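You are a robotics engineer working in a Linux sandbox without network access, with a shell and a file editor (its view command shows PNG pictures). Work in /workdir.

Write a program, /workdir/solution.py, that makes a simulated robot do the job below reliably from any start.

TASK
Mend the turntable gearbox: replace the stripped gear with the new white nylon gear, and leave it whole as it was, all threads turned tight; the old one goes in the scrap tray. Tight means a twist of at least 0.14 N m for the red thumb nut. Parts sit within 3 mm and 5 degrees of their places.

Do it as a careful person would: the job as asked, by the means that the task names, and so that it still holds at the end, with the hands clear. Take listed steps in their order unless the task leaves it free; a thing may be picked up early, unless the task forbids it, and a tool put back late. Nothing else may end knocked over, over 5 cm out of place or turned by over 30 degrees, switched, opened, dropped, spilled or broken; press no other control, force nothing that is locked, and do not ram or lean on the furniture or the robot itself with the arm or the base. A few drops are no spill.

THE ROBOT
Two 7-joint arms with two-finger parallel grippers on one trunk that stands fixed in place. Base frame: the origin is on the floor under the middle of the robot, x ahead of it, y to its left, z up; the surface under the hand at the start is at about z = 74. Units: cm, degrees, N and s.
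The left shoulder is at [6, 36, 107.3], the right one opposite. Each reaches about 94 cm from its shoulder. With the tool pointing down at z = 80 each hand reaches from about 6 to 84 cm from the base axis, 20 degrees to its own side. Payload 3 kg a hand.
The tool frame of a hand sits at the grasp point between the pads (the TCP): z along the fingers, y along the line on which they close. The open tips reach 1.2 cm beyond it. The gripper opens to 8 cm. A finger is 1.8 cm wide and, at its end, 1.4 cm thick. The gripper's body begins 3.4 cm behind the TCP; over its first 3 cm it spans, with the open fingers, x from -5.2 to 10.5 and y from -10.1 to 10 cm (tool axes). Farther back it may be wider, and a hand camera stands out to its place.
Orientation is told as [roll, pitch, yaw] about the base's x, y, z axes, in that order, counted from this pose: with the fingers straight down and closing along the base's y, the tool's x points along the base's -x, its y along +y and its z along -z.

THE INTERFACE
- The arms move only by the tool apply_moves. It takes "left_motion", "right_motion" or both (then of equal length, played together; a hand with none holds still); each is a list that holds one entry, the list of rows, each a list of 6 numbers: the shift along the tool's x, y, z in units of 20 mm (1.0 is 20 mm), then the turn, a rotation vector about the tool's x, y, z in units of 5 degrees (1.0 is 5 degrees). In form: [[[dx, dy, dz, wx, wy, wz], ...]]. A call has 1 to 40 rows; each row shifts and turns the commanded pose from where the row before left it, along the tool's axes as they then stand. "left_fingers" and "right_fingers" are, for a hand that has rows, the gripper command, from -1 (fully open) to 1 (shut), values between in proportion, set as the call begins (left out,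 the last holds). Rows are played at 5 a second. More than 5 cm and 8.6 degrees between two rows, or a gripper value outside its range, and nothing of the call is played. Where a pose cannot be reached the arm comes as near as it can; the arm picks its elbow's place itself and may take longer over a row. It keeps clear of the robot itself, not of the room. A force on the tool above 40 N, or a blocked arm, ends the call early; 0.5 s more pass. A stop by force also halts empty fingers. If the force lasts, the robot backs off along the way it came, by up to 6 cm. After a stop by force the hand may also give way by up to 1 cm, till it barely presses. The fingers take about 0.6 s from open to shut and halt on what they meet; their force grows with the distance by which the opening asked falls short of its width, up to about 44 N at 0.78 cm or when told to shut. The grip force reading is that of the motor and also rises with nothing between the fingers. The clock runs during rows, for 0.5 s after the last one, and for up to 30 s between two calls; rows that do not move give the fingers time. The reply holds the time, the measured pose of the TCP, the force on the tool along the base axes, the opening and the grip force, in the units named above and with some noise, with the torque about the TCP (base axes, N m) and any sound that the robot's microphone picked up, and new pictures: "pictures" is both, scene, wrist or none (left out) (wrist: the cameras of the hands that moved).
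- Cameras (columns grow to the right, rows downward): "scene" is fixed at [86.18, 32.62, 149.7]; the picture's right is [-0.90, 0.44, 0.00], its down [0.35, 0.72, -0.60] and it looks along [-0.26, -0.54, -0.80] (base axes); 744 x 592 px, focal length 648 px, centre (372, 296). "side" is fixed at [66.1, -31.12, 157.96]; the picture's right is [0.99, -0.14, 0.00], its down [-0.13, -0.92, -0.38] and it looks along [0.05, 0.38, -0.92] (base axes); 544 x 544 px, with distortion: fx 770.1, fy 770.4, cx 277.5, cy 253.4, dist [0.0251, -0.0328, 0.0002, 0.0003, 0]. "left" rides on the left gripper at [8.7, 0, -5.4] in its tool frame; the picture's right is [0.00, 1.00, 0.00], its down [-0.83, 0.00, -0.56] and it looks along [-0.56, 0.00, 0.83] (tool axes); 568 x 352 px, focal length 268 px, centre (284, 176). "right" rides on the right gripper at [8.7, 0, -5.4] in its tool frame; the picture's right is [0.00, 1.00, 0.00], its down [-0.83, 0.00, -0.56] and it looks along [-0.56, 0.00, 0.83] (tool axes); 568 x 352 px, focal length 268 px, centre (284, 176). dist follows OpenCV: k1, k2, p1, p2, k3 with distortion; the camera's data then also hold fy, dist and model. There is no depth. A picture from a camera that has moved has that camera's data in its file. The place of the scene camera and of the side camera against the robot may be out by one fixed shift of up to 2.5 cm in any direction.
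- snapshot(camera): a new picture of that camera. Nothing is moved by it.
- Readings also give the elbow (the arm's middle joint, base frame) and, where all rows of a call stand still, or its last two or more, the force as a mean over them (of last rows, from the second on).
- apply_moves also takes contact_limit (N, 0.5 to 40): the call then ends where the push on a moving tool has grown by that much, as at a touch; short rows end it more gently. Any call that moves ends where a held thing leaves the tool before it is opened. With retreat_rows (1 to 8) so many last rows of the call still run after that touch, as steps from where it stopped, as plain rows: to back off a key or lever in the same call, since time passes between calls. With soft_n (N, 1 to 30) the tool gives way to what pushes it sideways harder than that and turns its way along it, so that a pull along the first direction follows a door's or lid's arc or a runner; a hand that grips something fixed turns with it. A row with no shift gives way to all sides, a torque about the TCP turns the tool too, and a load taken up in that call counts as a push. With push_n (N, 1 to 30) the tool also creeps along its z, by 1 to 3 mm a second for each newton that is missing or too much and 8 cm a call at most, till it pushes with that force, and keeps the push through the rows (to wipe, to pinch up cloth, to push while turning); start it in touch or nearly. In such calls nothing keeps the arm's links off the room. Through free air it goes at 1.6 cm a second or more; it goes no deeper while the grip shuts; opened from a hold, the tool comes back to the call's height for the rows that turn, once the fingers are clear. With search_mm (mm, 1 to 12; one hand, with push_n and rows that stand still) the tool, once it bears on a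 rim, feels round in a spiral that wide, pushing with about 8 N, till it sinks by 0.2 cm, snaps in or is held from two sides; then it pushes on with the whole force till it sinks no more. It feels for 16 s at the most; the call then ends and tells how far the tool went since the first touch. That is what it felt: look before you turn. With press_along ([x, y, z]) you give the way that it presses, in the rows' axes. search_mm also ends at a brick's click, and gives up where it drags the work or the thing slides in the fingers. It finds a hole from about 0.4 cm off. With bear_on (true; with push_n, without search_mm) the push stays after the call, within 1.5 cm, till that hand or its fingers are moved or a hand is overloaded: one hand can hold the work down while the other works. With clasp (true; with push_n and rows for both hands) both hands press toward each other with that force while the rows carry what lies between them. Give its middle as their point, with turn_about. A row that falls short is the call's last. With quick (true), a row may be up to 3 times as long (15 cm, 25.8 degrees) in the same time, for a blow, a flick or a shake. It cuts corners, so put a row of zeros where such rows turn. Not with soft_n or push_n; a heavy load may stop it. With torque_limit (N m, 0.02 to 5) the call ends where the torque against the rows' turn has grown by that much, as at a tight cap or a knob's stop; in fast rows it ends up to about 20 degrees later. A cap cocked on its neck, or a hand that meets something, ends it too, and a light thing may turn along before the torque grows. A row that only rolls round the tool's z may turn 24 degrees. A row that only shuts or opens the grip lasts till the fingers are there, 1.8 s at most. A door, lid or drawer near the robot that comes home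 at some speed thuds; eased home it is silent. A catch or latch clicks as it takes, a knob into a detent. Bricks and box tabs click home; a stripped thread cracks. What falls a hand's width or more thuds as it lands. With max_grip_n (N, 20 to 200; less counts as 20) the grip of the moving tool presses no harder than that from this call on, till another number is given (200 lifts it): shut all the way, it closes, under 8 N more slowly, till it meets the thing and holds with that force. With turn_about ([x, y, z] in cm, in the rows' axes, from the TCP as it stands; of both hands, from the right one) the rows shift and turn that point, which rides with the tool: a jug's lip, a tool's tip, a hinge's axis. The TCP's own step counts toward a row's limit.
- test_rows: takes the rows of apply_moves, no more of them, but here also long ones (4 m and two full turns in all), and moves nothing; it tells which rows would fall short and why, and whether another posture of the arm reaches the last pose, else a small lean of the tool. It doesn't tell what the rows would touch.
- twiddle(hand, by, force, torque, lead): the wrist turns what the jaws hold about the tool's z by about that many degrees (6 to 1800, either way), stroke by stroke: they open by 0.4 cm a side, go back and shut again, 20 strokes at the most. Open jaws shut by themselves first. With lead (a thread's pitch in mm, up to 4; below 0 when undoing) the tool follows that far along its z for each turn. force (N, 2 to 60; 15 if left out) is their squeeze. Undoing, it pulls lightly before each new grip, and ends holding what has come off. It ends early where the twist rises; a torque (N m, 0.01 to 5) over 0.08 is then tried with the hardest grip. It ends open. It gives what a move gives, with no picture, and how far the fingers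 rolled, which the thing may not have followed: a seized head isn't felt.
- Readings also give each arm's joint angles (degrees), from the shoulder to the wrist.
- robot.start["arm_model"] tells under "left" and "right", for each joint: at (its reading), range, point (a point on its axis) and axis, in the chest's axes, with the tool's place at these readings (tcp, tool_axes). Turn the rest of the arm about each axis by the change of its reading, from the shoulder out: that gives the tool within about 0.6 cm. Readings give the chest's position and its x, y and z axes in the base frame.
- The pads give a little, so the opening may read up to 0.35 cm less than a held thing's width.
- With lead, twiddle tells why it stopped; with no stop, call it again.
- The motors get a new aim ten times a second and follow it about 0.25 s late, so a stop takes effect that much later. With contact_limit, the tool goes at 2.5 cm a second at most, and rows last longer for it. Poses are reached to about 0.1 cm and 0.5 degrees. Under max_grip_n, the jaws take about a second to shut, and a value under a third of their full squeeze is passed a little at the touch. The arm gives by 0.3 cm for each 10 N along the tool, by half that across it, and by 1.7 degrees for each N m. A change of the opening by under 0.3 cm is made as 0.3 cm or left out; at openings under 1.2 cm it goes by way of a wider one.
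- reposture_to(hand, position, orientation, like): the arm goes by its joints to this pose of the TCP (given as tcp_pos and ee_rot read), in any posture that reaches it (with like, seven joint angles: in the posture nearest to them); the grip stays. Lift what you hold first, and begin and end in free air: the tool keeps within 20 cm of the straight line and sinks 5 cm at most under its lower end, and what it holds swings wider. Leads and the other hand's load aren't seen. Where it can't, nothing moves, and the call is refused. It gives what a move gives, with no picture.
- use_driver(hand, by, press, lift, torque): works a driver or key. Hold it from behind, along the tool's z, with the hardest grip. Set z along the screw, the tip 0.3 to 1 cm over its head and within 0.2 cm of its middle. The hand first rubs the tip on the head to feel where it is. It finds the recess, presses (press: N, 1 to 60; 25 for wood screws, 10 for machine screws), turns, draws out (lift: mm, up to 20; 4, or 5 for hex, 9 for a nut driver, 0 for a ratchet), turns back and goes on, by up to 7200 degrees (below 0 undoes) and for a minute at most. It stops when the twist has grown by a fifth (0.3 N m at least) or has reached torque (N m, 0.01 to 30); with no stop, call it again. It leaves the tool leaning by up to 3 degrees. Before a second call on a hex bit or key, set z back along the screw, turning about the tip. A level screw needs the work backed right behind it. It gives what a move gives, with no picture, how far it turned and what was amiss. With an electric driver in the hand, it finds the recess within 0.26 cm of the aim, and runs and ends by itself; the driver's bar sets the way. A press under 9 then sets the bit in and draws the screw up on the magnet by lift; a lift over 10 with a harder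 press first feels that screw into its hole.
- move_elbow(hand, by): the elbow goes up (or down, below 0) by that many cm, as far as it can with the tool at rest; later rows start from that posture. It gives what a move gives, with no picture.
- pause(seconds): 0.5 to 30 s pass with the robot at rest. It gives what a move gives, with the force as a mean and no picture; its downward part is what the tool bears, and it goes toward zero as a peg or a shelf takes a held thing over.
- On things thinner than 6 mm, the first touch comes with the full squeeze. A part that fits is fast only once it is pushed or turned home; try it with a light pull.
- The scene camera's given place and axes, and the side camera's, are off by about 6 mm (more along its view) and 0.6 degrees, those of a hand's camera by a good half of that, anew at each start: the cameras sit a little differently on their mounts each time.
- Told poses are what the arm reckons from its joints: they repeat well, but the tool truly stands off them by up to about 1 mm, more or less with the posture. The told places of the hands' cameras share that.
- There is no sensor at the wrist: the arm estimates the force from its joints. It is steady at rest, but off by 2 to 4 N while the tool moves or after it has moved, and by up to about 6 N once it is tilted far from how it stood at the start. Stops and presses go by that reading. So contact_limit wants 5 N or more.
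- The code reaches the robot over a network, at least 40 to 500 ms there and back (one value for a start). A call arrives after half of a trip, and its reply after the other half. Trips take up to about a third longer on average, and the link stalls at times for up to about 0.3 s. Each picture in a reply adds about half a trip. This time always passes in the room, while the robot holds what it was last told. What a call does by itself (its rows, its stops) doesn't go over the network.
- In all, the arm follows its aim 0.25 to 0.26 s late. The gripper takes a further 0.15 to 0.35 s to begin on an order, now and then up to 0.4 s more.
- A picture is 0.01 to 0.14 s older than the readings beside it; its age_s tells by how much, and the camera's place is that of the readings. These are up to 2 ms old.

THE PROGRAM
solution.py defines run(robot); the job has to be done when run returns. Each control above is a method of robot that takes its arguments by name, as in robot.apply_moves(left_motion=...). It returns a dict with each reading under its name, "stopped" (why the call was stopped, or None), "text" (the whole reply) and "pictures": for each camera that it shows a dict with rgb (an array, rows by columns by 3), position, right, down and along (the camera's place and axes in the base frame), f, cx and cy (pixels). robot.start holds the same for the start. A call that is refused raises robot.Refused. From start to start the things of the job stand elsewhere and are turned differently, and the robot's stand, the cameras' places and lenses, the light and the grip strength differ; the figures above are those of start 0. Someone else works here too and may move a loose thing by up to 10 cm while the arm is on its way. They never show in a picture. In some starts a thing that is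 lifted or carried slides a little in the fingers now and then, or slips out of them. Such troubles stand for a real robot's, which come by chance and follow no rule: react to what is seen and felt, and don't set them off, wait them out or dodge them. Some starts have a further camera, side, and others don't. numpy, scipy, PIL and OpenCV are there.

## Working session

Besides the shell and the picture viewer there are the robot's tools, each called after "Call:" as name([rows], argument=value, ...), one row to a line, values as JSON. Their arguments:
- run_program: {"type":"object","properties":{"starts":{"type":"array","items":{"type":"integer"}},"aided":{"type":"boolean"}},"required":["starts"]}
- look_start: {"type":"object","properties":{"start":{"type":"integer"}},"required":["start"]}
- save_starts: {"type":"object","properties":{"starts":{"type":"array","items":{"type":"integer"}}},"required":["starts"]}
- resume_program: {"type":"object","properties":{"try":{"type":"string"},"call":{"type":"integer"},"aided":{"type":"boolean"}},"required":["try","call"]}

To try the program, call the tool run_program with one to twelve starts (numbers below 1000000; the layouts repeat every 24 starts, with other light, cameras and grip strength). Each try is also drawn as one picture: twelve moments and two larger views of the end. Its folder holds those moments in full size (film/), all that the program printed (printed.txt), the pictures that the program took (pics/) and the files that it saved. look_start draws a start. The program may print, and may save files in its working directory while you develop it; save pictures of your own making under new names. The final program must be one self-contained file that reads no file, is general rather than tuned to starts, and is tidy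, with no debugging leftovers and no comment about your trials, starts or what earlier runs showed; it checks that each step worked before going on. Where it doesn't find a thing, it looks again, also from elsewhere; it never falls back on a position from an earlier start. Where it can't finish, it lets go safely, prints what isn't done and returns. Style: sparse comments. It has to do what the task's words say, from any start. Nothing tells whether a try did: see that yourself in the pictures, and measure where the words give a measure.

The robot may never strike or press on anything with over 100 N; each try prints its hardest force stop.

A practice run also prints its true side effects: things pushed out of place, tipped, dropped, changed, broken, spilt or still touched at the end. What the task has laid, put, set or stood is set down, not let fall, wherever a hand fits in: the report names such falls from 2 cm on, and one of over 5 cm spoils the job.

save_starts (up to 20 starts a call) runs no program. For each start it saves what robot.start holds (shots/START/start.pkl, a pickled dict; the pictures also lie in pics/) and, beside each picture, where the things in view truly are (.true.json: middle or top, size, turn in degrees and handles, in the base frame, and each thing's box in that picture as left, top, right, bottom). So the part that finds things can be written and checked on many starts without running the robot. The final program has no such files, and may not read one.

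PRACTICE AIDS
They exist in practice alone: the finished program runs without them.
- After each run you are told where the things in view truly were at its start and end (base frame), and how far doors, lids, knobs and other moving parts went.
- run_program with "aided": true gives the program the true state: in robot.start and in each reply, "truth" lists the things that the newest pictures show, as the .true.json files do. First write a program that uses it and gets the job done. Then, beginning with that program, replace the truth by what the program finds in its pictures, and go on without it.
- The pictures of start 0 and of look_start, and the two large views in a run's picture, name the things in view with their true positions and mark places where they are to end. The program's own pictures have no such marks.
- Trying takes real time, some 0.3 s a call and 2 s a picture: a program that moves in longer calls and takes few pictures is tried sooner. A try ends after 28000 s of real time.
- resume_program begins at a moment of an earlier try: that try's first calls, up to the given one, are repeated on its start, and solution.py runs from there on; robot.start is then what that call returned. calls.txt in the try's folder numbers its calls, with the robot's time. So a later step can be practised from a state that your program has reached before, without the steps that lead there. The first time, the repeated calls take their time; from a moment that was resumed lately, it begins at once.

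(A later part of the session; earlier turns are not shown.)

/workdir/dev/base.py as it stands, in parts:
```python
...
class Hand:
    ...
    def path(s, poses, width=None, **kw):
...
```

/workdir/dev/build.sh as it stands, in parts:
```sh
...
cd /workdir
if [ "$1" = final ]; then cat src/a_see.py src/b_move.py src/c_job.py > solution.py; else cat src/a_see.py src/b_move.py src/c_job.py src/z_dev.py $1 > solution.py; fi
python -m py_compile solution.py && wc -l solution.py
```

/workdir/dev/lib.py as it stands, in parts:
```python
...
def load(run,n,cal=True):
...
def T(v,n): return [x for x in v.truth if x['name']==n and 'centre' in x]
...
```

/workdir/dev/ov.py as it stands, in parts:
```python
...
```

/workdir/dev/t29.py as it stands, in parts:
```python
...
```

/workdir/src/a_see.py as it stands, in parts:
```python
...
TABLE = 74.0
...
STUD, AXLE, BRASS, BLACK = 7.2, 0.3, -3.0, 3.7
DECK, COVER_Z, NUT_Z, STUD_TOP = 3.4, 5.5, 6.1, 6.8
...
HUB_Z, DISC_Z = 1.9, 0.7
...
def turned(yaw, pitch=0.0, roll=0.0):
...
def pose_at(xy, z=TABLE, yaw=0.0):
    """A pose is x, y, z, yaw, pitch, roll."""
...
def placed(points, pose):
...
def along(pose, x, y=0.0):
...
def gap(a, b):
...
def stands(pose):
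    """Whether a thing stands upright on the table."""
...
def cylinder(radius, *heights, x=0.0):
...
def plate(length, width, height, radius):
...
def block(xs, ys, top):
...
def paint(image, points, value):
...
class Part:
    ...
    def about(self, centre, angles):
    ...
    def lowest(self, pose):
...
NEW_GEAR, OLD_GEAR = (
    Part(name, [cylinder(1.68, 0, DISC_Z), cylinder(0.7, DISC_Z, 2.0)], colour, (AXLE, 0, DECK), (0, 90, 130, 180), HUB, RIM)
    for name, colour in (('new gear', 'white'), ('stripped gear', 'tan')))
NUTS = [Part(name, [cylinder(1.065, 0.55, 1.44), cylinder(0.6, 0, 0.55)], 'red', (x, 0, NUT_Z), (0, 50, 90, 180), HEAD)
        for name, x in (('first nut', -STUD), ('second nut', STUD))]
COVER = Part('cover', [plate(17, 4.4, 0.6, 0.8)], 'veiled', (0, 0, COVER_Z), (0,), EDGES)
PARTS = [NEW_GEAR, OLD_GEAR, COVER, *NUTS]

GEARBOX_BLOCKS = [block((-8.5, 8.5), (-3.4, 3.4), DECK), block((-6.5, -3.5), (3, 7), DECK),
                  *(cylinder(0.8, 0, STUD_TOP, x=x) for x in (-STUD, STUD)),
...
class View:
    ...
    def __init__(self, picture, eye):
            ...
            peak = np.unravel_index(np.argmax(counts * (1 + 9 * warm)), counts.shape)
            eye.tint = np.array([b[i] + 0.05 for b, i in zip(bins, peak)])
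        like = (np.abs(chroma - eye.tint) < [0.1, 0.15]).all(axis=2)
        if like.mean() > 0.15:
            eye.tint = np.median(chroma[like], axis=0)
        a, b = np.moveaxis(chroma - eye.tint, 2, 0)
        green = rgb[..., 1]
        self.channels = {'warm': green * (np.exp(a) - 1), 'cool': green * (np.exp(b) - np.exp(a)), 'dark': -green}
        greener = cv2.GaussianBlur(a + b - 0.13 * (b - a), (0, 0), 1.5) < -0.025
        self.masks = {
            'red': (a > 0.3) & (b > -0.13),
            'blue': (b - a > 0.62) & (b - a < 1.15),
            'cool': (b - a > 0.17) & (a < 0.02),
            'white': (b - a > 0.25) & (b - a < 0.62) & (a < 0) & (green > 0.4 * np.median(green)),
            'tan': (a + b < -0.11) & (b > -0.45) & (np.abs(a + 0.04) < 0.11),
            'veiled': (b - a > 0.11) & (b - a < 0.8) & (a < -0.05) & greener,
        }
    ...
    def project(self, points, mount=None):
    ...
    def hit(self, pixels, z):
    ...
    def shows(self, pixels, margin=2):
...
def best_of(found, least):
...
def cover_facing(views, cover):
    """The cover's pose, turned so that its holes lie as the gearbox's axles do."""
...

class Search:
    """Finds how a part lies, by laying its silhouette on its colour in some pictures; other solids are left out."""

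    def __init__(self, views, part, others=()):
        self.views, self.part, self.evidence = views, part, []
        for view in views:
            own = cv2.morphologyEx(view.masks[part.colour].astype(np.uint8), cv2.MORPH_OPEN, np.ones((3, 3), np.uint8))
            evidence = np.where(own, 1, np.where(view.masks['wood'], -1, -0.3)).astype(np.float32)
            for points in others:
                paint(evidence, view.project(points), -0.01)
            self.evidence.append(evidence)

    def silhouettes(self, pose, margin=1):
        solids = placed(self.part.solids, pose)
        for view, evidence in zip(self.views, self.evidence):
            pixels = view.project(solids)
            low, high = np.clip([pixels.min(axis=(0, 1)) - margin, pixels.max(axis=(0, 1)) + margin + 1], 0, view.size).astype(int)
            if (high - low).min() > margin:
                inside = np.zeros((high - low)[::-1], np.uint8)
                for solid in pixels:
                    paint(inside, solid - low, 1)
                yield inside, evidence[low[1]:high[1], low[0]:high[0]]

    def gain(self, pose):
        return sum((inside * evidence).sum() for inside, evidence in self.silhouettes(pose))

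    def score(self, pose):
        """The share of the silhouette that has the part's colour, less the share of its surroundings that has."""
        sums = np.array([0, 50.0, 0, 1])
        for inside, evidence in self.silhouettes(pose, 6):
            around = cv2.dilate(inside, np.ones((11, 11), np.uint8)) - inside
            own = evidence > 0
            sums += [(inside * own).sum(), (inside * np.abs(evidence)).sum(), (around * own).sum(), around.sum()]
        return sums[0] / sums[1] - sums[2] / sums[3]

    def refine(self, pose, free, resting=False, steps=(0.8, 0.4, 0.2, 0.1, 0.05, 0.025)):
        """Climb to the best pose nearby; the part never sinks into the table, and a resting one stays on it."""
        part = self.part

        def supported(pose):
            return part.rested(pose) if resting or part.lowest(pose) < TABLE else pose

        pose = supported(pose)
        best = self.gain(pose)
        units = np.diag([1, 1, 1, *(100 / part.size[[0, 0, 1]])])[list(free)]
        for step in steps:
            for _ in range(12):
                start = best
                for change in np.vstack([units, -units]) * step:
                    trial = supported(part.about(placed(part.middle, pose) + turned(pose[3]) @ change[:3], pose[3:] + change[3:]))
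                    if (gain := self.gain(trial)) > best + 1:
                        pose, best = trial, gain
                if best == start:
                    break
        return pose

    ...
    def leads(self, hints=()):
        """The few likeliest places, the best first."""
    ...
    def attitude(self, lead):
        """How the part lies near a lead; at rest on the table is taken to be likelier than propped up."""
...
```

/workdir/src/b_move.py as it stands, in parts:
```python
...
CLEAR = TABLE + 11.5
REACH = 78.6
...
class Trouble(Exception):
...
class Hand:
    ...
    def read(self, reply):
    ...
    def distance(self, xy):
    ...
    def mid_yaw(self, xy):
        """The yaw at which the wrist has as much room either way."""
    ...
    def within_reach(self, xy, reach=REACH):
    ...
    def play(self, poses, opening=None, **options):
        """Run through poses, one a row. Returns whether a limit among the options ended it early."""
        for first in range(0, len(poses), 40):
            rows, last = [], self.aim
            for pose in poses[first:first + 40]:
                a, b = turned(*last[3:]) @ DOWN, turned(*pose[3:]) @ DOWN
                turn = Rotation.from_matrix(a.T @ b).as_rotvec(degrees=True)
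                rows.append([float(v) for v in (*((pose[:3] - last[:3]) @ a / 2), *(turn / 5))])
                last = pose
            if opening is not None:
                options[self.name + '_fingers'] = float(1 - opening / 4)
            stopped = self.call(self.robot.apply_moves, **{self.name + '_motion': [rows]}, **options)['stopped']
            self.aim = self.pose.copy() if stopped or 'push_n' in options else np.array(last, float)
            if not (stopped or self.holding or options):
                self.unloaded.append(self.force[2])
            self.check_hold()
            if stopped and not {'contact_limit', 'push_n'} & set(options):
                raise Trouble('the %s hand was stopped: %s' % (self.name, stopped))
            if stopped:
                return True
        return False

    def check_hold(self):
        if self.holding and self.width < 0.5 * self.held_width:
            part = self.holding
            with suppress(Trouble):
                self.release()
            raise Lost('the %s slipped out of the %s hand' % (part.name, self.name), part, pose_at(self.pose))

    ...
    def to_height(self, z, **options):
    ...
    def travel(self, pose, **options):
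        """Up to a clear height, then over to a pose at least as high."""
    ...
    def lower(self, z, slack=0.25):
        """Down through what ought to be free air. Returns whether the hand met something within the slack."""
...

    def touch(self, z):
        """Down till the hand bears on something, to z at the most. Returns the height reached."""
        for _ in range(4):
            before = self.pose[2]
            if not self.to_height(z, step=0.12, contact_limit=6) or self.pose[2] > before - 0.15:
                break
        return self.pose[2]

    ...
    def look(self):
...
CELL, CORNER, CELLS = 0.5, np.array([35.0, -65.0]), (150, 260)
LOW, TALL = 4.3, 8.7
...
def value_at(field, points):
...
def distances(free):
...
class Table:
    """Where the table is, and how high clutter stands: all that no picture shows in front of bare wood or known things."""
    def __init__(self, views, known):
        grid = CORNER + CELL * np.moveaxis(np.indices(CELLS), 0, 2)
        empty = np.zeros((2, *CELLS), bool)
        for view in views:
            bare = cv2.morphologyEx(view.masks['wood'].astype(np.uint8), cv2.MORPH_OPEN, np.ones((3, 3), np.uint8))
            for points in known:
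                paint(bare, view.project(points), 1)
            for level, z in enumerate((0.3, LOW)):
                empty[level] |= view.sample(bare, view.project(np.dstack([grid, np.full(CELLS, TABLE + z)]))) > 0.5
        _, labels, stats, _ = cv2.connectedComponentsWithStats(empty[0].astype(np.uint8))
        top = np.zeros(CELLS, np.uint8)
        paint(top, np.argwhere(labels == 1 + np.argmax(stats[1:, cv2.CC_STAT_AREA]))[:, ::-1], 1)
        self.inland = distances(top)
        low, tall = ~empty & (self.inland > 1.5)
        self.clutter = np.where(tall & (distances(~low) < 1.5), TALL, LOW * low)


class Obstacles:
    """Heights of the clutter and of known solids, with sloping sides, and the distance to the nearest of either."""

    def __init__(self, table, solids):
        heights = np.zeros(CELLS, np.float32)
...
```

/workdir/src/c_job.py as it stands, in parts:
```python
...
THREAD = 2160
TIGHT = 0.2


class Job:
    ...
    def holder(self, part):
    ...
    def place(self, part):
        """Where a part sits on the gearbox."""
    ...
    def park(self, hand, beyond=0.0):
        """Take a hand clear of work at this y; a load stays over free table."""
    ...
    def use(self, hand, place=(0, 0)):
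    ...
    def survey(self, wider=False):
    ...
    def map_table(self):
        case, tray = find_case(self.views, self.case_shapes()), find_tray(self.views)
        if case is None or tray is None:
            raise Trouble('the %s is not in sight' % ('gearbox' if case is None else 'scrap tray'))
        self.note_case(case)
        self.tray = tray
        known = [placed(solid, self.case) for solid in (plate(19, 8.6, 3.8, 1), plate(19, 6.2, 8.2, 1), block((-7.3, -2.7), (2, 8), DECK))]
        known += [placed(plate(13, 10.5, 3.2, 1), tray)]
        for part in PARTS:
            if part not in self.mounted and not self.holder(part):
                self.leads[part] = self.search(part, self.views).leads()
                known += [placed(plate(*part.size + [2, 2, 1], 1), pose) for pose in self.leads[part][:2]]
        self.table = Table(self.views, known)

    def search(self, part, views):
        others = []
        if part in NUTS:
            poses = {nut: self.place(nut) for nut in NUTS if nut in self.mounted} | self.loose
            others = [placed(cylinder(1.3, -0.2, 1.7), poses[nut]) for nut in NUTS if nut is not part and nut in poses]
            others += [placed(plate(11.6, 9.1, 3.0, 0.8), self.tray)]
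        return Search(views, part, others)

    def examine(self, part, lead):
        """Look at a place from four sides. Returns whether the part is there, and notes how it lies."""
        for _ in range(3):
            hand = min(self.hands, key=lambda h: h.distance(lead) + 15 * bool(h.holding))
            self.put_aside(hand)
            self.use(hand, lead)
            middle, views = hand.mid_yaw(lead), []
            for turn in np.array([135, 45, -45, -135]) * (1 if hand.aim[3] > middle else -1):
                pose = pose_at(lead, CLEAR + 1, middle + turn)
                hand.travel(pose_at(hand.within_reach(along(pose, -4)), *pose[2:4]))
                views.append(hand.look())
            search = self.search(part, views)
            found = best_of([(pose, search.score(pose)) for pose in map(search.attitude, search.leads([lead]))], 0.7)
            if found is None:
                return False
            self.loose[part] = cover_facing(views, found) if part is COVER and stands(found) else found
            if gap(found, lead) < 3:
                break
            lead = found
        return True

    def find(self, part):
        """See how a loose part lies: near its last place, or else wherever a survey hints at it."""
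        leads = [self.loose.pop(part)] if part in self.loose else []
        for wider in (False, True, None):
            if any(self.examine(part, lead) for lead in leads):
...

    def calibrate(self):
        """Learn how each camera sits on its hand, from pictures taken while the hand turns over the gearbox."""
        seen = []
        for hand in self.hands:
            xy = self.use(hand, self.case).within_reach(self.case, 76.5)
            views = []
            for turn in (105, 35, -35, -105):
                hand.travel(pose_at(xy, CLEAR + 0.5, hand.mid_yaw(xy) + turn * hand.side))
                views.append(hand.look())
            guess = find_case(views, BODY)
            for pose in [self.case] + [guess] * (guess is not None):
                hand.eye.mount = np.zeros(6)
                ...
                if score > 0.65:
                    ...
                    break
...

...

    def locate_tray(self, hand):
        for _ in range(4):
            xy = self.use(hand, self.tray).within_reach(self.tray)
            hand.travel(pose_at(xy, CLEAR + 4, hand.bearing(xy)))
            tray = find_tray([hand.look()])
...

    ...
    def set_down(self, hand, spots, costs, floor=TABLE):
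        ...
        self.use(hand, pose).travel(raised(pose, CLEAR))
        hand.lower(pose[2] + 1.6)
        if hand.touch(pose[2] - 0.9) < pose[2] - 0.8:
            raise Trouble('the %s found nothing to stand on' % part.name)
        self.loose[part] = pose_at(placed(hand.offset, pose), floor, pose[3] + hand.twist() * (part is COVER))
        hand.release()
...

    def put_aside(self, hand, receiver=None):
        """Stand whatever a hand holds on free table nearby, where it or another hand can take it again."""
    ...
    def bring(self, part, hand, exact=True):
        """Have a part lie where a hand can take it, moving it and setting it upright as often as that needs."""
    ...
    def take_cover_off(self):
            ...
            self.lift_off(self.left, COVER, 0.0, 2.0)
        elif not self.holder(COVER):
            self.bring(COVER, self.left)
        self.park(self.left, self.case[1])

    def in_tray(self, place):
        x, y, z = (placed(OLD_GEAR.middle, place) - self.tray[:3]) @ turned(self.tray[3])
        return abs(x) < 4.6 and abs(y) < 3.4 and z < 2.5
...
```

View /workdir/v/m.png

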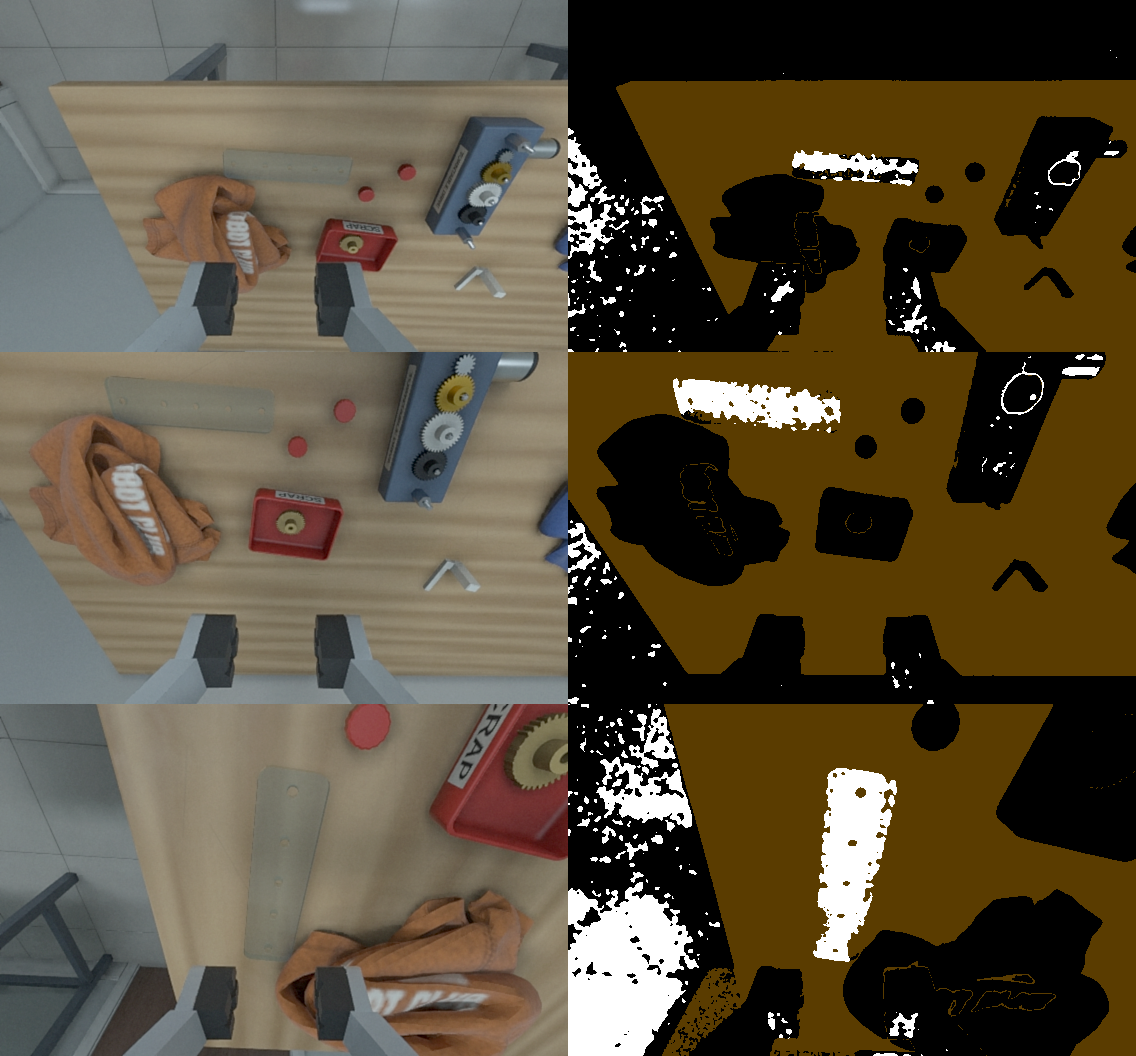

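```bash
cd /workdir; python - <<'E'
s=open('src/a_see.py').read()
old=s[s.index("class Search:"):s.index("    def refine(self, pose, free")]
new='''class Search:
    """Finds how a part lies, by laying its silhouette on its colour in some pictures.

    What lies beyond the table, and the other solids, count neither for it nor against it.
    """

    def __init__(self, views, part, table, others=()):
        self.views, self.part, self.evidence = views, part, []
        for view in views:
            own = cv2.morphologyEx(view.masks[part.colour].astype(np.uint8), cv2.MORPH_OPEN, np.ones((3, 3), np.uint8))
            evidence = np.where(own, 1, np.where(view.masks['wood'], -1, -0.3)).astype(np.float32) * table.within(view)
            for points in others:
                paint(evidence, view.project(points), 0)
            self.evidence.append(evidence)

    def silhouettes(self, pose, margin=1):
        solids = placed(self.part.solids, pose)
        for view, evidence in zip(self.views, self.evidence):
            pixels = view.project(solids)
            low, high = np.clip([pixels.min(axis=(0, 1)) - margin, pixels.max(axis=(0, 1)) + margin + 1], 0, view.size).astype(int)
            if (high - low).min() > margin:
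                inside = np.zeros((high - low)[::-1], np.uint8)
                for solid in pixels:
                    paint(inside, solid - low, 1)
                yield inside, evidence[low[1]:high[1], low[0]:high[0]], pixels

    def gain(self, pose):
        return sum((inside * evidence).sum() for inside, evidence, _ in self.silhouettes(pose))

    def score(self, pose):
        """The share of the silhouette that has the part's colour, less that of its surroundings, in the best views."""
        scores = [0.0] * 3
        for inside, evidence, pixels in self.silhouettes(pose, 7):
            around = cv2.dilate(inside, np.ones((13, 13), np.uint8)) - cv2.dilate(inside, np.ones((5, 5), np.uint8))
            area = cv2.contourArea(cv2.convexHull(pixels.reshape(-1, 2).astype(np.float32)))
            scores.append((evidence[inside > 0] > 0).sum() / max(np.count_nonzero(inside * evidence), area / 2)
                          - (evidence[around > 0] > 0).sum() / (np.count_nonzero(around * evidence) + 1))
        return np.mean(sorted(scores)[-min(3, len(self.views)):])

'''
s=s.replace(old,new)
open('src/a_see.py','w').write(s)
s=open('src/b_move.py').read()
s=s.replace("""        top = np.zeros(CELLS, np.uint8)
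        paint(top, np.argwhere(labels == 1 + np.argmax(stats[1:, cv2.CC_STAT_AREA]))[:, ::-1], 1)
        self.inland = distances(top)
        low, tall = ~empty & (self.inland > 1.5)
        self.clutter = np.where(tall & (distances(~low) < 1.5), TALL, LOW * low)
""","""        top = np.zeros(CELLS, np.uint8)
        paint(top, np.argwhere(labels == 1 + np.argmax(stats[1:, cv2.CC_STAT_AREA]))[:, ::-1], 1)
        self.inland = distances(np.pad(top[1:-1, 1:-1], 1))
        low, tall = ~empty & (self.inland > 1.5)
        self.clutter = np.where(tall & (distances(~low) < 1.5), TALL, LOW * low)

    def within(self, view):
        \"\"\"The pixels of a picture that look at the table.\"\"\"
        pixels = np.indices(view.size).T.reshape(-1, 2)
        return value_at(self.inland, view.hit(pixels, TABLE)).reshape(view.size[::-1]) > 0
""")
open('src/b_move.py','w').write(s)
E
cat > dev/t33.py <<'E'
exec(open('dev/lib.py').read())
import time,os,functools
def tilt(p): return np.degrees(np.arccos(turned(*p[3:])[2,2]))
NAME={'new gear':'white nylon gear','stripped gear':'stripped gear','cover':'gearbox cover','first nut':'red thumb nut','second nut':'red thumb nut'}
@functools.cache
def table_of(run): return Table([load(run,n) for n in range(1,9)],[])
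def last_truth(run,n,name):
    out=[]
    for k in range(n,0,-1):
        d=pickle.load(open('runs/%s/p%03d.pkl'%(run,k),'rb'))[3]
        out=[x for x in d if x['name']==name and 'centre' in x]
        if out: return out
    return out
def groups(run):
    g=None
    for l in open('runs/%s/log.txt'%run):
        m=re.search(r'> examine (.*?) \[(.*)\]',l)
        if m: g=(m[1],np.array(m[2].split(),float),[])
        m=re.search(r'PIC (\d+)',l)
        if m and g and 'HELD' not in l: g[2].append(int(m[1]))
        if re.match(r' *score',l) and g and len(g[2])>=4:
            yield g[0],g[1],g[2][-4:]; g=(g[0],g[1],[])
        if '< examine' in l: g=None
def make(run,ns,part):
    views=[load(run,n) for n in ns]; name=NAME[part.name]
    tr={(tuple(t['centre']),t['tilt']) for v in views for t in T(v,name)}
    c=last_truth(run,ns[-1],'gearbox case')[0]; case=pose_at(c['centre'],yaw=c['yaw']); case[:2]=along(case,0,-1.8)
    others=[]
    if part in NUTS:
        t=last_truth(run,ns[-1],'scrap tray')[0]
        others=[placed(plate(11.6,9.1,3.0,0.8),pose_at(t['centre'],yaw=t['yaw']))]
        others+=[cylinder(1.3,-0.8,0.9)+c for c,_ in tr if c[2]>80.5]
    if part in (NEW_GEAR,COVER): others=[placed(block((-6.5,-3.5),(3.4,7.2),DECK),case)]
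    return Search(views,part,table_of(run),others),tr
def test(run,ns,part,lead=None):
    t0=time.time(); S,tr=make(run,ns,part)
    L=S.leads([] if lead is None else [lead]); f=[S.attitude(l) for l in L]
    out=[]
    for p in f:
        c=placed(part.middle,p); m=[(np.linalg.norm(c-t[0]),t[1]) for t in tr if np.linalg.norm(c-t[0])<2]
        out.append(('T%.2f d%.2f t%d/%d'%(S.score(p),m[0][0],tilt(p),m[0][1])) if m else 'f%.2f(%.0f,%.0f,%.0f)'%(S.score(p),*c))
    print(run[2:],ns[0],part.name,'%.0fs'%(time.time()-t0),'seen' if tr else '', ' | '.join(out))
if __name__=='__main__':
  for run in sys.argv[1:]:
    for name,lead,ns in groups(run):
        test(run,ns,[p for p in PARTS if p.name==name][0],lead)
E
python dev/t33.py 031_start0 031_start20 031_start30; python dev/t33.py 031_start32 | head -24
```

```text
1_start0 17 new gear 1s seen T0.98 d0.52 t3/0 | f0.56(87,8,77) | f0.52(69,24,80)
1_start0 38 first nut 0s seen T0.86 d0.15 t0/0
1_start0 45 second nut 0s seen T0.87 d0.16 t0/0
1_start0 49 new gear 1s seen f0.55(87,8,75) | T0.99 d0.10 t0/0 | f0.53(70,24,79)
1_start0 53 new gear 1s seen T0.98 d0.06 t0/0 | f0.55(87,8,75) | f0.51(69,24,79)
1_start0 58 new gear 1s seen T0.96 d0.10 t0/0 | f0.59(86,8,76) | f0.50(69,24,79)
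1_start0 62 new gear 1s seen T0.98 d0.09 t0/0 | f0.57(69,24,78) | f0.54(87,8,75)
1_start0 72 stripped gear 1s seen T0.79 d0.26 t3/0
1_start0 76 new gear 1s seen T0.99 d0.16 t0/0 | f0.46(87,8,76) | f0.51(69,24,80)
1_start0 90 first nut 0s seen T0.85 d0.15 t0/0
1_start0 101 second nut 0s seen T0.86 d0.16 t0/0
1_start20 17 new gear 1s seen T0.98 d0.56 t0/0 | f0.64(75,19,79) | f0.57(92,3,75)
1_start20 38 first nut 1s seen T0.91 d0.21 t0/0
1_start20 45 second nut 1s seen T0.91 d0.20 t0/0 | T0.92 d0.16 t0/0
1_start20 49 new gear 1s seen f0.55(92,3,76) | f0.65(75,19,78) | T0.98 d0.10 t0/0
1_start20 55 new gear 1s seen T0.99 d0.08 t0/0 | f0.59(74,19,78)
1_start20 61 cover 0s seen 
1_start20 65 cover 0s seen 
1_start20 69 cover 1s seen T0.81 d0.19 t1/0
1_start20 74 cover 0s seen T0.46 d0.93 t3/0
1_start20 78 cover 0s seen 
1_start20 82 cover 0s seen 
1_start20 94 cover 0s seen T0.85 d0.18 t0/0
1_start20 114 stripped gear 0s seen T0.84 d0.27 t2/0
1_start20 118 new gear 1s seen T0.99 d0.08 t0/0 | f0.62(74,19,78) | f0.42(92,3,75)
1_start20 126 new gear 1s seen T0.95 d0.05 t0/0 | f0.60(74,19,78) | f0.43(92,3,75)
1_start20 130 new gear 1s seen T0.98 d0.05 t0/0 | f0.60(75,19,79)
1_start20 141 cover 0s seen T0.71 d0.08 t0/0
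1_start20 153 cover 1s seen T0.76 d0.04 t0/0
1_start30 17 new gear 1s seen T0.98 d0.72 t2/0 | f0.49(86,18,78)
1_start30 83 new gear 1s seen T0.97 d0.13 t0/0 | f0.46(86,18,77)
1_start30 92 first nut 1s seen T0.89 d0.22 t0/0
1_start32 17 new gear 1s seen T0.94 d0.01 t0/0 | f0.56(87,13,75) | f0.47(70,30,79)
1_start32 83 new gear 1s seen T0.96 d0.10 t0/0 | f0.57(87,13,75)
1_start32 104 first nut 0s seen T0.86 d0.18 t0/0
1_start32 111 second nut 1s seen T0.88 d0.08 t0/0
1_start32 115 new gear 1s seen T0.97 d0.07 t0/0 | f0.57(87,13,75) | f0.49(69,30,79)/workdir/dev/t33.py:3: RuntimeWarning: invalid value encountered in arccos
  def tilt(p): return np.degrees(np.arccos(turned(*p[3:])[2,2]))
Traceback (most recent call last):
  File "/workdir/dev/t33.py", line 46, in <module>
    test(run,ns,[p for p in PARTS if p.name==name][0],lead)
    ~~~~^^^^^^^^^^^^^^^^^^^^^^^^^^^^^^^^^^^^^^^^^^^^^^^^^^^
  File "/workdir/dev/t33.py", line 41, in test
    out.append(('T%.2f d%.2f t%d/%d'%(S.score(p),m[0][0],tilt(p),m[0][1])) if m else 'f%.2f(%.0f,%.0f,%.0f)'%(S.score(p),*c))
                ~~~~~~~~~~~~~~~~~~~~^~~~~~~~~~~~~~~~~~~~~~~~~~~~~~~~~~~~~
ValueError: cannot convert float NaN to integer
```

```bash
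cd /workdir; sed -i 's/np.arccos(turned(\*p\[3:\])\[2,2\])/np.arccos(np.clip(turned(*p[3:])[2,2],-1,1))/' dev/t33.py; cat > dev/t34.py <<'E'
exec(open('dev/t33.py').read().split("if __name__")[0])
def both(S,lead):
    part, centre = S.part, placed(S.part.middle, lead)
    starts = [max((part.about(centre, (lead[3] + turn, tilt, 0)) for turn in range(0, 360, 30)), key=S.gain) for tilt in (*part.tilts, 20)]
    rest = [S.refine(pose, (0, 1, 3), True) for pose in starts[:-1]]
    propped = max((S.refine(pose, range(6)) for pose in starts), key=S.gain)
    return [S.gain(r)/S.gain(propped) for r in rest],propped
for run in sys.argv[1:]:
    for name,lead,ns in groups(run):
        part=[p for p in PARTS if p.name==name][0]
        S,tr=make(run,ns,part); L=S.leads([lead])
        L=[l for l in L if any(np.linalg.norm(placed(part.middle,l)-t[0])<2 for t in tr)]
        if L:
            r,p=both(S,L[0]); print(run[9:],ns[0],name[:6],np.array(r),'low %.1f t%.0f'%(part.lowest(p)-74,tilt(p)),end=' ; ')
E
python dev/t34.py 031_start0 031_start20 031_start32; echo; python dev/t33.py 031_start32 | sed -n 6,26p
```

```text
0 17 new ge [0.85 0.56 0.7  0.69] low 0.4 t3 ; 0 38 first  [1.   0.92 0.97 0.68] low -0.0 t142 ; 0 45 second [0.99 0.93 0.95 0.76] low 0.0 t153 ; 0 49 new ge [0.99 0.38 0.54 0.46] low 0.0 t1 ; 0 53 new ge [1.   0.37 0.55 0.46] low 0.0 t3 ; 0 58 new ge [0.99 0.45 0.67 0.56] low 0.0 t3 ; 0 62 new ge [0.99 0.37 0.54 0.45] low 0.0 t1 ; 0 72 stripp [0.92 0.73 0.84 0.84] low 0.2 t4 ; 0 76 new ge [0.98 0.44 0.61 0.52] low 0.1 t1 ; 0 90 first  [1.   0.95 0.97 0.68] low 0.5 t177 ; 0 101 second [0.98 0.92 0.94 0.76] low 0.3 t175 ; 20 17 new ge [0.81 0.6  0.73 0.74] low 0.5 t1 ; 20 38 first  [1.   0.92 0.93 0.72] low 0.4 t172 ; 20 45 second [1.   0.92 0.88 0.73] low 0.4 t174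 ; 20 49 new ge [1.   0.38 0.54 0.45] low 0.0 t0 ; 20 55 new ge [1.   0.36 0.53 0.44] low 0.0 t1 ; 20 69 cover [0.15] low 5.3 t1 ; 20 74 cover [0.17] low 5.4 t3 ; 20 94 cover [0.15] low 5.4 t0 ; 20 114 stripp [0.94 0.7  0.82 0.83] low 0.3 t3 ; 20 118 new ge [1.   0.36 0.53 0.44] low -0.0 t1 ; 20 126 new ge [1.   0.45 0.65 0.54] low 0.1 t1 ; 20 130 new ge [1.   0.37 0.52 0.44] low 0.0 t1 ; 20 141 cover [1.] low 0.0 t0 ; 20 153 cover [1.] low 0.0 t0 ; 32 17 new ge [1.   0.24 0.42 0.29] low 0.0 t0 ; 32 83 new ge [0.96 0.42 0.57 0.5 ] low 0.1 t2 ; 32 104 first  [1.   0.93 0.97 0.69] low 0.0 t2 ; 32 111 second [1.01 0.91 0.96 0.71] low 0.1 t159 ; 32 115 new ge [0.98 0.39 0.56 0.48] low 0.1 t1 ; 32 121 new ge [0.98 0.38 0.56 0.47] low 0.1 t2 ; 32 131 stripp [0.93 0.73 0.84 0.86] low 0.1 t8 ; 32 136 new ge [0.98 0.74 0.78 0.9 ] low 0.0 t4 ; 
1_start32 121 new gear 1s seen T0.98 d0.02 t0/0 | f0.47(69,29,79)
1_start32 131 stripped gear 1s seen T0.75 d0.41 t8/0
1_start32 136 new gear 1s seen T0.50 d0.38 t0/0 | f0.61(69,29,78)
1_start32 140 new gear 0s seen 
1_start32 144 new gear 0s seen 
1_start32 149 new gear 0s seen 
1_start32 153 new gear 1s seen f0.52(70,29,78) | f0.58(87,13,75)
1_start32 157 new gear 0s seen 
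1_start32 169 new gear 1s seen f0.57(71,-28,78) | f0.49(66,-33,81) | f0.38(61,-2,75)
1_start32 173 new gear 1s seen f0.59(70,29,78)
1_start32 177 new gear 1s seen f0.57(63,61,76)
1_start32 195 new gear 1s seen f0.58(71,-28,79)
1_start32 199 new gear 1s seen f0.58(69,29,78)
1_start32 204 new gear 1s seen f0.57(69,29,78)
1_start32 216 new gear 0s seen 
1_start32 220 new gear 1s seen f0.54(69,29,77)
1_start32 224 new gear 1s seen f0.56(71,-28,79)
1_start32 228 new gear 1s seen f0.55(69,29,78)
1_start32 246 new gear 1s seen f0.57(71,-28,79)
1_start32 250 new gear 1s seen f0.56(69,29,77)
1_start32 254 new gear 1s seen f0.53(69,29,77)
```

```bash
cd /workdir; cat > dev/t35.py <<'E'
exec(open('dev/lib.py').read())
def chroma(v,s=1.5):
    rgb=cv2.GaussianBlur(v.pic['rgb'].astype(np.float32),(0,0),s)+6
    c=np.log(rgb[...,::2]/rgb[...,1:2])-v.eye.tint; return c[...,0],c[...,1]
for run,ns in (('031_start20',(141,149,150,153,154,155,156)),('028_start21',range(32,40)),('028_start19',range(32,40,2)),('031_start32',(136,137,138,139,161,162,166,168))):
    for n in ns:
        v=load(run,n); t=T(v,'gearbox cover')
        if not t: continue
        t=t[0]; pose=pose_at(t['centre'],t['centre'][2]-0.3,t['yaw'])
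        m=np.zeros(v.size[::-1],np.uint8); paint(m,v.project(placed(plate(16,3.6,0.6,0.5),pose)),1)
        o=np.zeros_like(m); paint(o,v.project(placed(plate(24,11,0.1,0.5),pose)),1); paint(o,v.project(placed(plate(19,6.4,0.6,0.5),pose)),0)
        o=(o>0)&v.masks['wood']; m=m>0
        if m.sum()<300: continue
        a,b=chroma(v); q=lambda x,k:np.percentile(x[k],[10,50,90])
        print(run[2:],n,'share %.2f'%v.masks['veiled'][m].mean(),'a',q(a,m),q(a,o)[[0,2]],'b-a',q(b-a,m),q(b-a,o)[[0,2]],'g',q(a+b-0.13*(b-a),m),q(a+b-0.13*(b-a),o)[[0,2]])
E
python dev/t35.py
```

```text
1_start20 141 share 0.83 a [-0.12 -0.1  -0.09] [-0.02  0.01] b-a [0.18 0.19 0.23] [-0.02  0.03] g [-0.05 -0.03 -0.02] [-0.02  0.02]
1_start20 149 share 0.58 a [-0.12 -0.11 -0.09] [-0.02  0.02] b-a [0.18 0.22 0.25] [-0.02  0.04] g [-0.04 -0.03 -0.02] [-0.01  0.01]
1_start20 150 share 0.76 a [-0.1  -0.09 -0.08] [-0.01  0.02] b-a [0.15 0.17 0.19] [-0.03  0.04] g [-0.04 -0.03 -0.02] [-0.    0.02]
1_start20 153 share 0.89 a [-0.1  -0.09 -0.07] [-0.02  0.01] b-a [0.13 0.17 0.18] [-0.02  0.04] g [-0.05 -0.04 -0.03] [-0.02  0.03]
1_start20 154 share 0.67 a [-0.12 -0.1  -0.09] [-0.01  0.02] b-a [0.18 0.21 0.24] [-0.03  0.03] g [-0.04 -0.03 -0.02] [-0.01  0.01]
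1_start20 155 share 0.86 a [-0.12 -0.1  -0.09] [-0.02  0.01] b-a [0.16 0.18 0.23] [-0.02  0.04] g [-0.05 -0.04 -0.02] [-0.02  0.02]
1_start20 156 share 0.88 a [-0.12 -0.1  -0.08] [-0.02  0.01] b-a [0.15 0.18 0.22] [-0.03  0.04] g [-0.06 -0.04 -0.02] [-0.02  0.01]
8_start21 32 share 0.75 a [-0.09 -0.09 -0.07] [-0.02  0.02] b-a [0.15 0.17 0.18] [-0.04  0.05] g [-0.04 -0.03 -0.02] [-0.    0.02]
8_start21 33 share 0.35 a [-0.13 -0.1  -0.09] [-0.02  0.01] b-a [0.18 0.2  0.34] [0.   0.07] g [-0.03 -0.02  0.04] [0.   0.02]
8_start21 34 share 0.63 a [-0.1  -0.09 -0.08] [-0.02  0.02] b-a [0.16 0.18 0.19] [-0.03  0.05] g [-0.04 -0.03 -0.01] [-0.    0.02]
8_start21 35 share 0.67 a [-0.11 -0.1  -0.08] [-0.02  0.02] b-a [0.16 0.19 0.2 ] [-0.03  0.06] g [-0.04 -0.03 -0.01] [-0.01  0.01]
8_start21 38 share 0.79 a [-0.12 -0.1  -0.08] [-0.02  0.01] b-a [0.16 0.19 0.21] [-0.03  0.04] g [-0.05 -0.03 -0.02] [-0.01  0.  ]
8_start21 39 share 0.73 a [-0.11 -0.1  -0.08] [-0.02  0.01] b-a [0.16 0.18 0.2 ] [-0.03  0.05] g [-0.04 -0.03 -0.01] [-0.01  0.01]
8_start19 32 share 0.91 a [-0.3  -0.17 -0.09] [-0.02  0.03] b-a [0.18 0.31 0.57] [-0.05  0.04] g [-0.09 -0.06 -0.03] [-0.02  0.02]
8_start19 34 share 0.95 a [-0.3  -0.17 -0.14] [-0.03  0.02] b-a [0.26 0.31 0.58] [-0.04  0.04] g [-0.09 -0.07 -0.04] [-0.02  0.02]
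8_start19 38 share 0.91 a [-0.28 -0.17 -0.09] [-0.03  0.02] b-a [0.15 0.32 0.54] [-0.03  0.04] g [-0.09 -0.07 -0.03] [-0.03  0.01]
1_start32 136 share 0.97 a [-0.18 -0.17 -0.13] [-0.02  0.02] b-a [0.24 0.33 0.36] [-0.04  0.04] g [-0.07 -0.06 -0.04] [-0.01  0.03]
1_start32 137 share 0.60 a [-0.18 -0.12 -0.  ] [-0.02  0.03] b-a [0.01 0.23 0.37] [-0.04  0.03] g [-0.06 -0.03  0.01] [-0.01  0.02]
1_start32 138 share 0.99 a [-0.19 -0.18 -0.16] [-0.02  0.03] b-a [0.29 0.33 0.35] [-0.04  0.06] g [-0.08 -0.07 -0.05] [-0.01  0.03]
1_start32 139 share 0.98 a [-0.19 -0.16 -0.14] [-0.02  0.02] b-a [0.23 0.29 0.35] [-0.02  0.04] g [-0.1  -0.08 -0.06] [-0.01  0.03]
1_start32 161 share 0.86 a [-0.17 -0.16 -0.07] [-0.02  0.03] b-a [0.13 0.3  0.33] [-0.04  0.04] g [-0.07 -0.05 -0.01] [-0.01  0.03]
1_start32 168 share 0.91 a [-0.18 -0.18 -0.09] [-0.03  0.02] b-a [0.17 0.33 0.35] [-0.02  0.05] g [-0.07 -0.06 -0.03] [-0.02  0.02]
```

```bash
cd /workdir; python - <<'E'
s=open('src/a_see.py').read()
s=s.replace("greener = cv2.GaussianBlur(a + b - 0.13 * (b - a), (0, 0), 1.5) < -0.025","greener = cv2.GaussianBlur(a + b - np.maximum(0.13 * (b - a) - 0.025, 0.02), (0, 0), 1.5) < 0")
open('src/a_see.py','w').write(s)

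s=open('src/b_move.py').read()
s=s.replace("""            self.check_hold()
            if stopped and not""","""            self.check_hold('left the tool' in (stopped or ''))
            if stopped and not""")
s=s.replace("""    def check_hold(self):
        if self.holding and self.width < 0.5 * self.held_width:""","""    def check_hold(self, gone=False):
        if self.holding and (gone or self.width < 0.5 * self.held_width):""")
s=s.replace("""    def touch(self, z):
        \"\"\"Down till the hand bears on something, to z at the most. Returns the height reached.\"\"\"
        for _ in range(4):
            before = self.pose[2]
            if not self.to_height(z, step=0.12, contact_limit=6) or self.pose[2] > before - 0.15:
""","""    def touch(self, z, force=6):
        \"\"\"Down till the hand bears on something, to z at the most. Returns the height reached.\"\"\"
        for _ in range(4):
            before = self.pose[2]
            if not self.to_height(z, step=0.12, contact_limit=force) or self.pose[2] > before - 0.15:
""")
open('src/b_move.py','w').write(s)

s=open('src/c_job.py').read()
old=s[s.index("        known += [placed(plate(13, 10.5, 3.2, 1), tray)]"):s.index("    def calibrate(self):")]
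new='''        known += [placed(plate(13, 10.5, 3.2, 1), tray)]
        self.table = Table(self.views, known)
        for part in PARTS:
            if part not in self.mounted and not self.holder(part):
                search = self.search(part, self.views)
                self.leads[part] = search.leads()
                known += [placed(plate(*part.size + [2, 2, 1], 1), pose) for pose in self.leads[part] if search.score(pose) > SURE]
        self.table = Table(self.views, known)

    def search(self, part, views):
        """A search for a part that leaves out the known things of its colour."""
        others = [placed(MOTOR, self.case)]
        if part is OLD_GEAR:
            others = [placed(cylinder(1.6, DECK, DECK + DISC_Z, x=BRASS), self.case)]
        if part in NUTS:
            poses = {nut: self.place(nut) for nut in NUTS if nut in self.mounted} | self.loose
            others = [placed(cylinder(1.3, -0.2, 1.7), poses[nut]) for nut in NUTS if nut is not part and nut in poses]
            others += [placed(plate(11.6, 9.1, 3.0, 0.8), self.tray)]
        return Search(views, part, self.table, others)

    def examine(self, part, lead):
        """Look at a place from four sides, and at any better place that this shows. Returns how the part lies there."""
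        found = None
        for _ in range(3):
            hand = min(self.hands, key=lambda h: h.distance(lead) + 40 * bool(h.holding) + 40 * (h.distance(lead) > REACH + 2))
            self.put_aside(hand)
            self.use(hand, lead)
            middle, views = hand.mid_yaw(lead), []
            for turn in np.array([135, 45, -45, -135]) * (1 if hand.aim[3] > middle else -1):
                pose = pose_at(lead, CLEAR + 1, middle + turn)
                hand.travel(pose_at(hand.within_reach(along(pose, -4)), *pose[2:4]), opening=8.0)
                views.append(hand.look())
            search = self.search(part, views)
            rated = [(pose, search.score(pose)) for pose in map(search.attitude, search.leads([lead]))]
            found, best = best_of(rated, SURE), best_of(rated, 0.4)
            if best is None or gap(best, lead) < 3:
                break
            lead = best
        return cover_facing(views, found) if part is COVER and found is not None and stands(found) else found

    def find(self, part):
        """See how a loose part lies: near its last place, or else wherever a survey hints at it."""
        leads = [self.loose[part]] if part in self.loose else []
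        for wider in (False, True, None):
            for lead in leads:
                found = self.examine(part, lead)
                if found is not None:
                    self.loose[part] = found
                    return found
            if wider is not None:
                self.survey(wider)
                leads = self.leads[part]
        raise Trouble('the %s is not to be found' % part.name)

'''
s=s.replace(old,new)
s=s.replace("TIGHT = 0.2\n","TIGHT = 0.2\nSURE = 0.7\n")
s=s.replace("""        hand.lower(pose[2] + 1.6)
        if hand.touch(pose[2] - 0.9) < pose[2] - 0.8:
            raise Trouble('the %s found nothing to stand on' % part.name)
""","""        hand.lower(pose[2] + 1.6, 3.0)
        if hand.touch(floor, 15 if part is COVER else 6) < floor + 0.3:
            raise Trouble('the %s found nothing to stand on' % part.name)
""")
s=s.replace("""        elif not self.holder(COVER):
            self.bring(COVER, self.left)
        self.park(self.left, self.case[1])
""","""            self.park(self.left, self.case[1])
        elif self.left.holding is not COVER:
            self.bring(COVER, self.left)
""")
s=s.replace("""    def locate_tray(self, hand):
        for _ in range(4):
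""","""    def locate_tray(self, hand):
        self.put_aside(hand)
        for _ in range(4):
""")
open('src/c_job.py','w').write(s)
s=open('src/a_see.py').read()
s=s.replace("""GEARBOX_BLOCKS = [block((-8.5, 8.5), (-3.4, 3.4), DECK), block((-6.5, -3.5), (3, 7), DECK),""","""MOTOR = block((-6.5, -3.5), (3.4, 7.2), DECK)
GEARBOX_BLOCKS = [block((-8.5, 8.5), (-3.4, 3.4), DECK), MOTOR,""")
open('src/a_see.py','w').write(s)
E
python dev/t33.py 031_start20 | grep cover; cat > dev/t36.py <<'E'
exec(open('dev/t33.py').read().split("if __name__")[0])
N=NUTS[0]
for a in [('028_start16',range(33,41),N),('028_start17',range(25,33),N),('030_start30',range(47,55),N),('028_start23',range(34,39),OLD_GEAR),('028_start23',range(41,48),OLD_GEAR),('030_start32',range(54,58),OLD_GEAR),('028_start19',range(32,40),COVER),('028_start21',range(32,40),COVER),('031_start32',range(161,169),COVER),('031_start32',range(136,140),COVER)]:
    test(a[0],list(a[1]),a[2])
for d in sorted(glob.glob('runs/030_start*')):
    run=os.path.basename(d); S,tr=make(run,list(range(1,9)),NEW_GEAR)
    print(run[-2:],['%s%.2f'%('T' if gap(l,list(tr)[0][0])<2 else 'f',S.score(l)) for l in S.leads()],end=' ')
E
python dev/t36.py; python dev/held.py 031
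```

```text
1_start20 61 cover 0s seen 
1_start20 65 cover 0s seen 
1_start20 69 cover 1s seen T0.82 d0.13 t0/0
1_start20 74 cover 0s seen T0.46 d0.84 t3/0
1_start20 78 cover 0s seen 
1_start20 82 cover 0s seen 
1_start20 94 cover 0s seen T0.85 d0.18 t0/0
1_start20 141 cover 0s seen T0.86 d0.03 t0/0
1_start20 153 cover 1s seen T0.86 d0.08 t0/0
8_start16 33 first nut 1s seen T0.84 d0.29 t50/90
8_start17 25 first nut 2s seen T0.90 d0.30 t50/0 | T0.88 d0.21 t50/0
0_start30 47 first nut 2s seen T0.90 d0.23 t50/0 | T0.93 d0.13 t89/90
8_start23 34 stripped gear 1s seen T0.88 d0.03 t130/130
8_start23 41 stripped gear 1s seen T0.96 d0.04 t130/130
0_start32 54 stripped gear 1s seen T0.95 d0.10 t0/0
8_start19 32 cover 1s seen T0.97 d0.12 t8/9
8_start21 32 cover 1s seen T0.90 d0.28 t0/0
1_start32 161 cover 1s seen T0.95 d0.47 t27/27
1_start32 136 cover 0s seen T0.96 d0.10 t27/27
20 ['T0.97', 'f0.69'] 28 ['T0.94', 'f0.70', 'f0.61'] 29 ['T0.96', 'f0.63', 'f0.63'] 30 ['T0.96', 'f0.66', 'f0.62'] 31 ['T0.96', 'f0.63', 'f0.59'] 32 ['T0.96', 'f0.68', 'f0.64'] 33 ['T0.95', 'f0.68', 'f0.66'] 34 ['T0.96', 'f0.67'] 35 ['T0.97', 'f0.66'] 36 ['T0.97', 'f0.68', 'f0.62'] 37 ['T0.96', 'f0.68', 'f0.64'] 38 ['T0.97', 'f0.69', 'f0.65'] 0 #425 nylon [0.1, 0.1, -1.5] t0; #449 gearb [-0.0, -0.0, 0.2] t0; #452 gearb [0.1, 0.0, 0.3] t1; #456 gearb [0.1, -0.0, 0.3] t1
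20 #318 nylon [0.5, 0.0, -1.4] t0; #492 gearb [0.0, -0.1, -0.7] t11; #509 gearb [0.0, -0.1, -0.7] t11; #526 gearb [0.1, -0.1, -1.2] t11; #734 gearb [0.6, 0.0, -1.4] t15; #740 gearb [0.6, -0.0, -1.3] t15; #746 gearb [0.6, -0.1, -1.4] t15; #752 gearb [0.6, 0.0, -1.4] t15; #758 gearb [0.6, 0.0, -1.3] t15; #765 gearb [0.7, -0.0, -1.2] t6
30 
32 #524 nylon [0.5, 0.1, -1.3] t0; #581 strip [0.0, -0.1, -1.7] t0; #603 gearb [-0.1, -0.0, 0.3] t1
```

```bash
cd /workdir; python dev/t29.py 031_start32 131 134 tan 69.4 -14 75.4; cp v/m.png v/m1.png; python dev/t29.py 031_start0 72 75 tan 79.1 -19.1 75.4; python -c "
import cv2,numpy as np
a=cv2.imread('v/m1.png');b=cv2.imread('v/m.png');cv2.imwrite('v/m.png',cv2.resize(np.vstack([a,b]),None,fx=0.7,fy=0.7,interpolation=cv2.INTER_AREA))"
```

```text
(no output)
```

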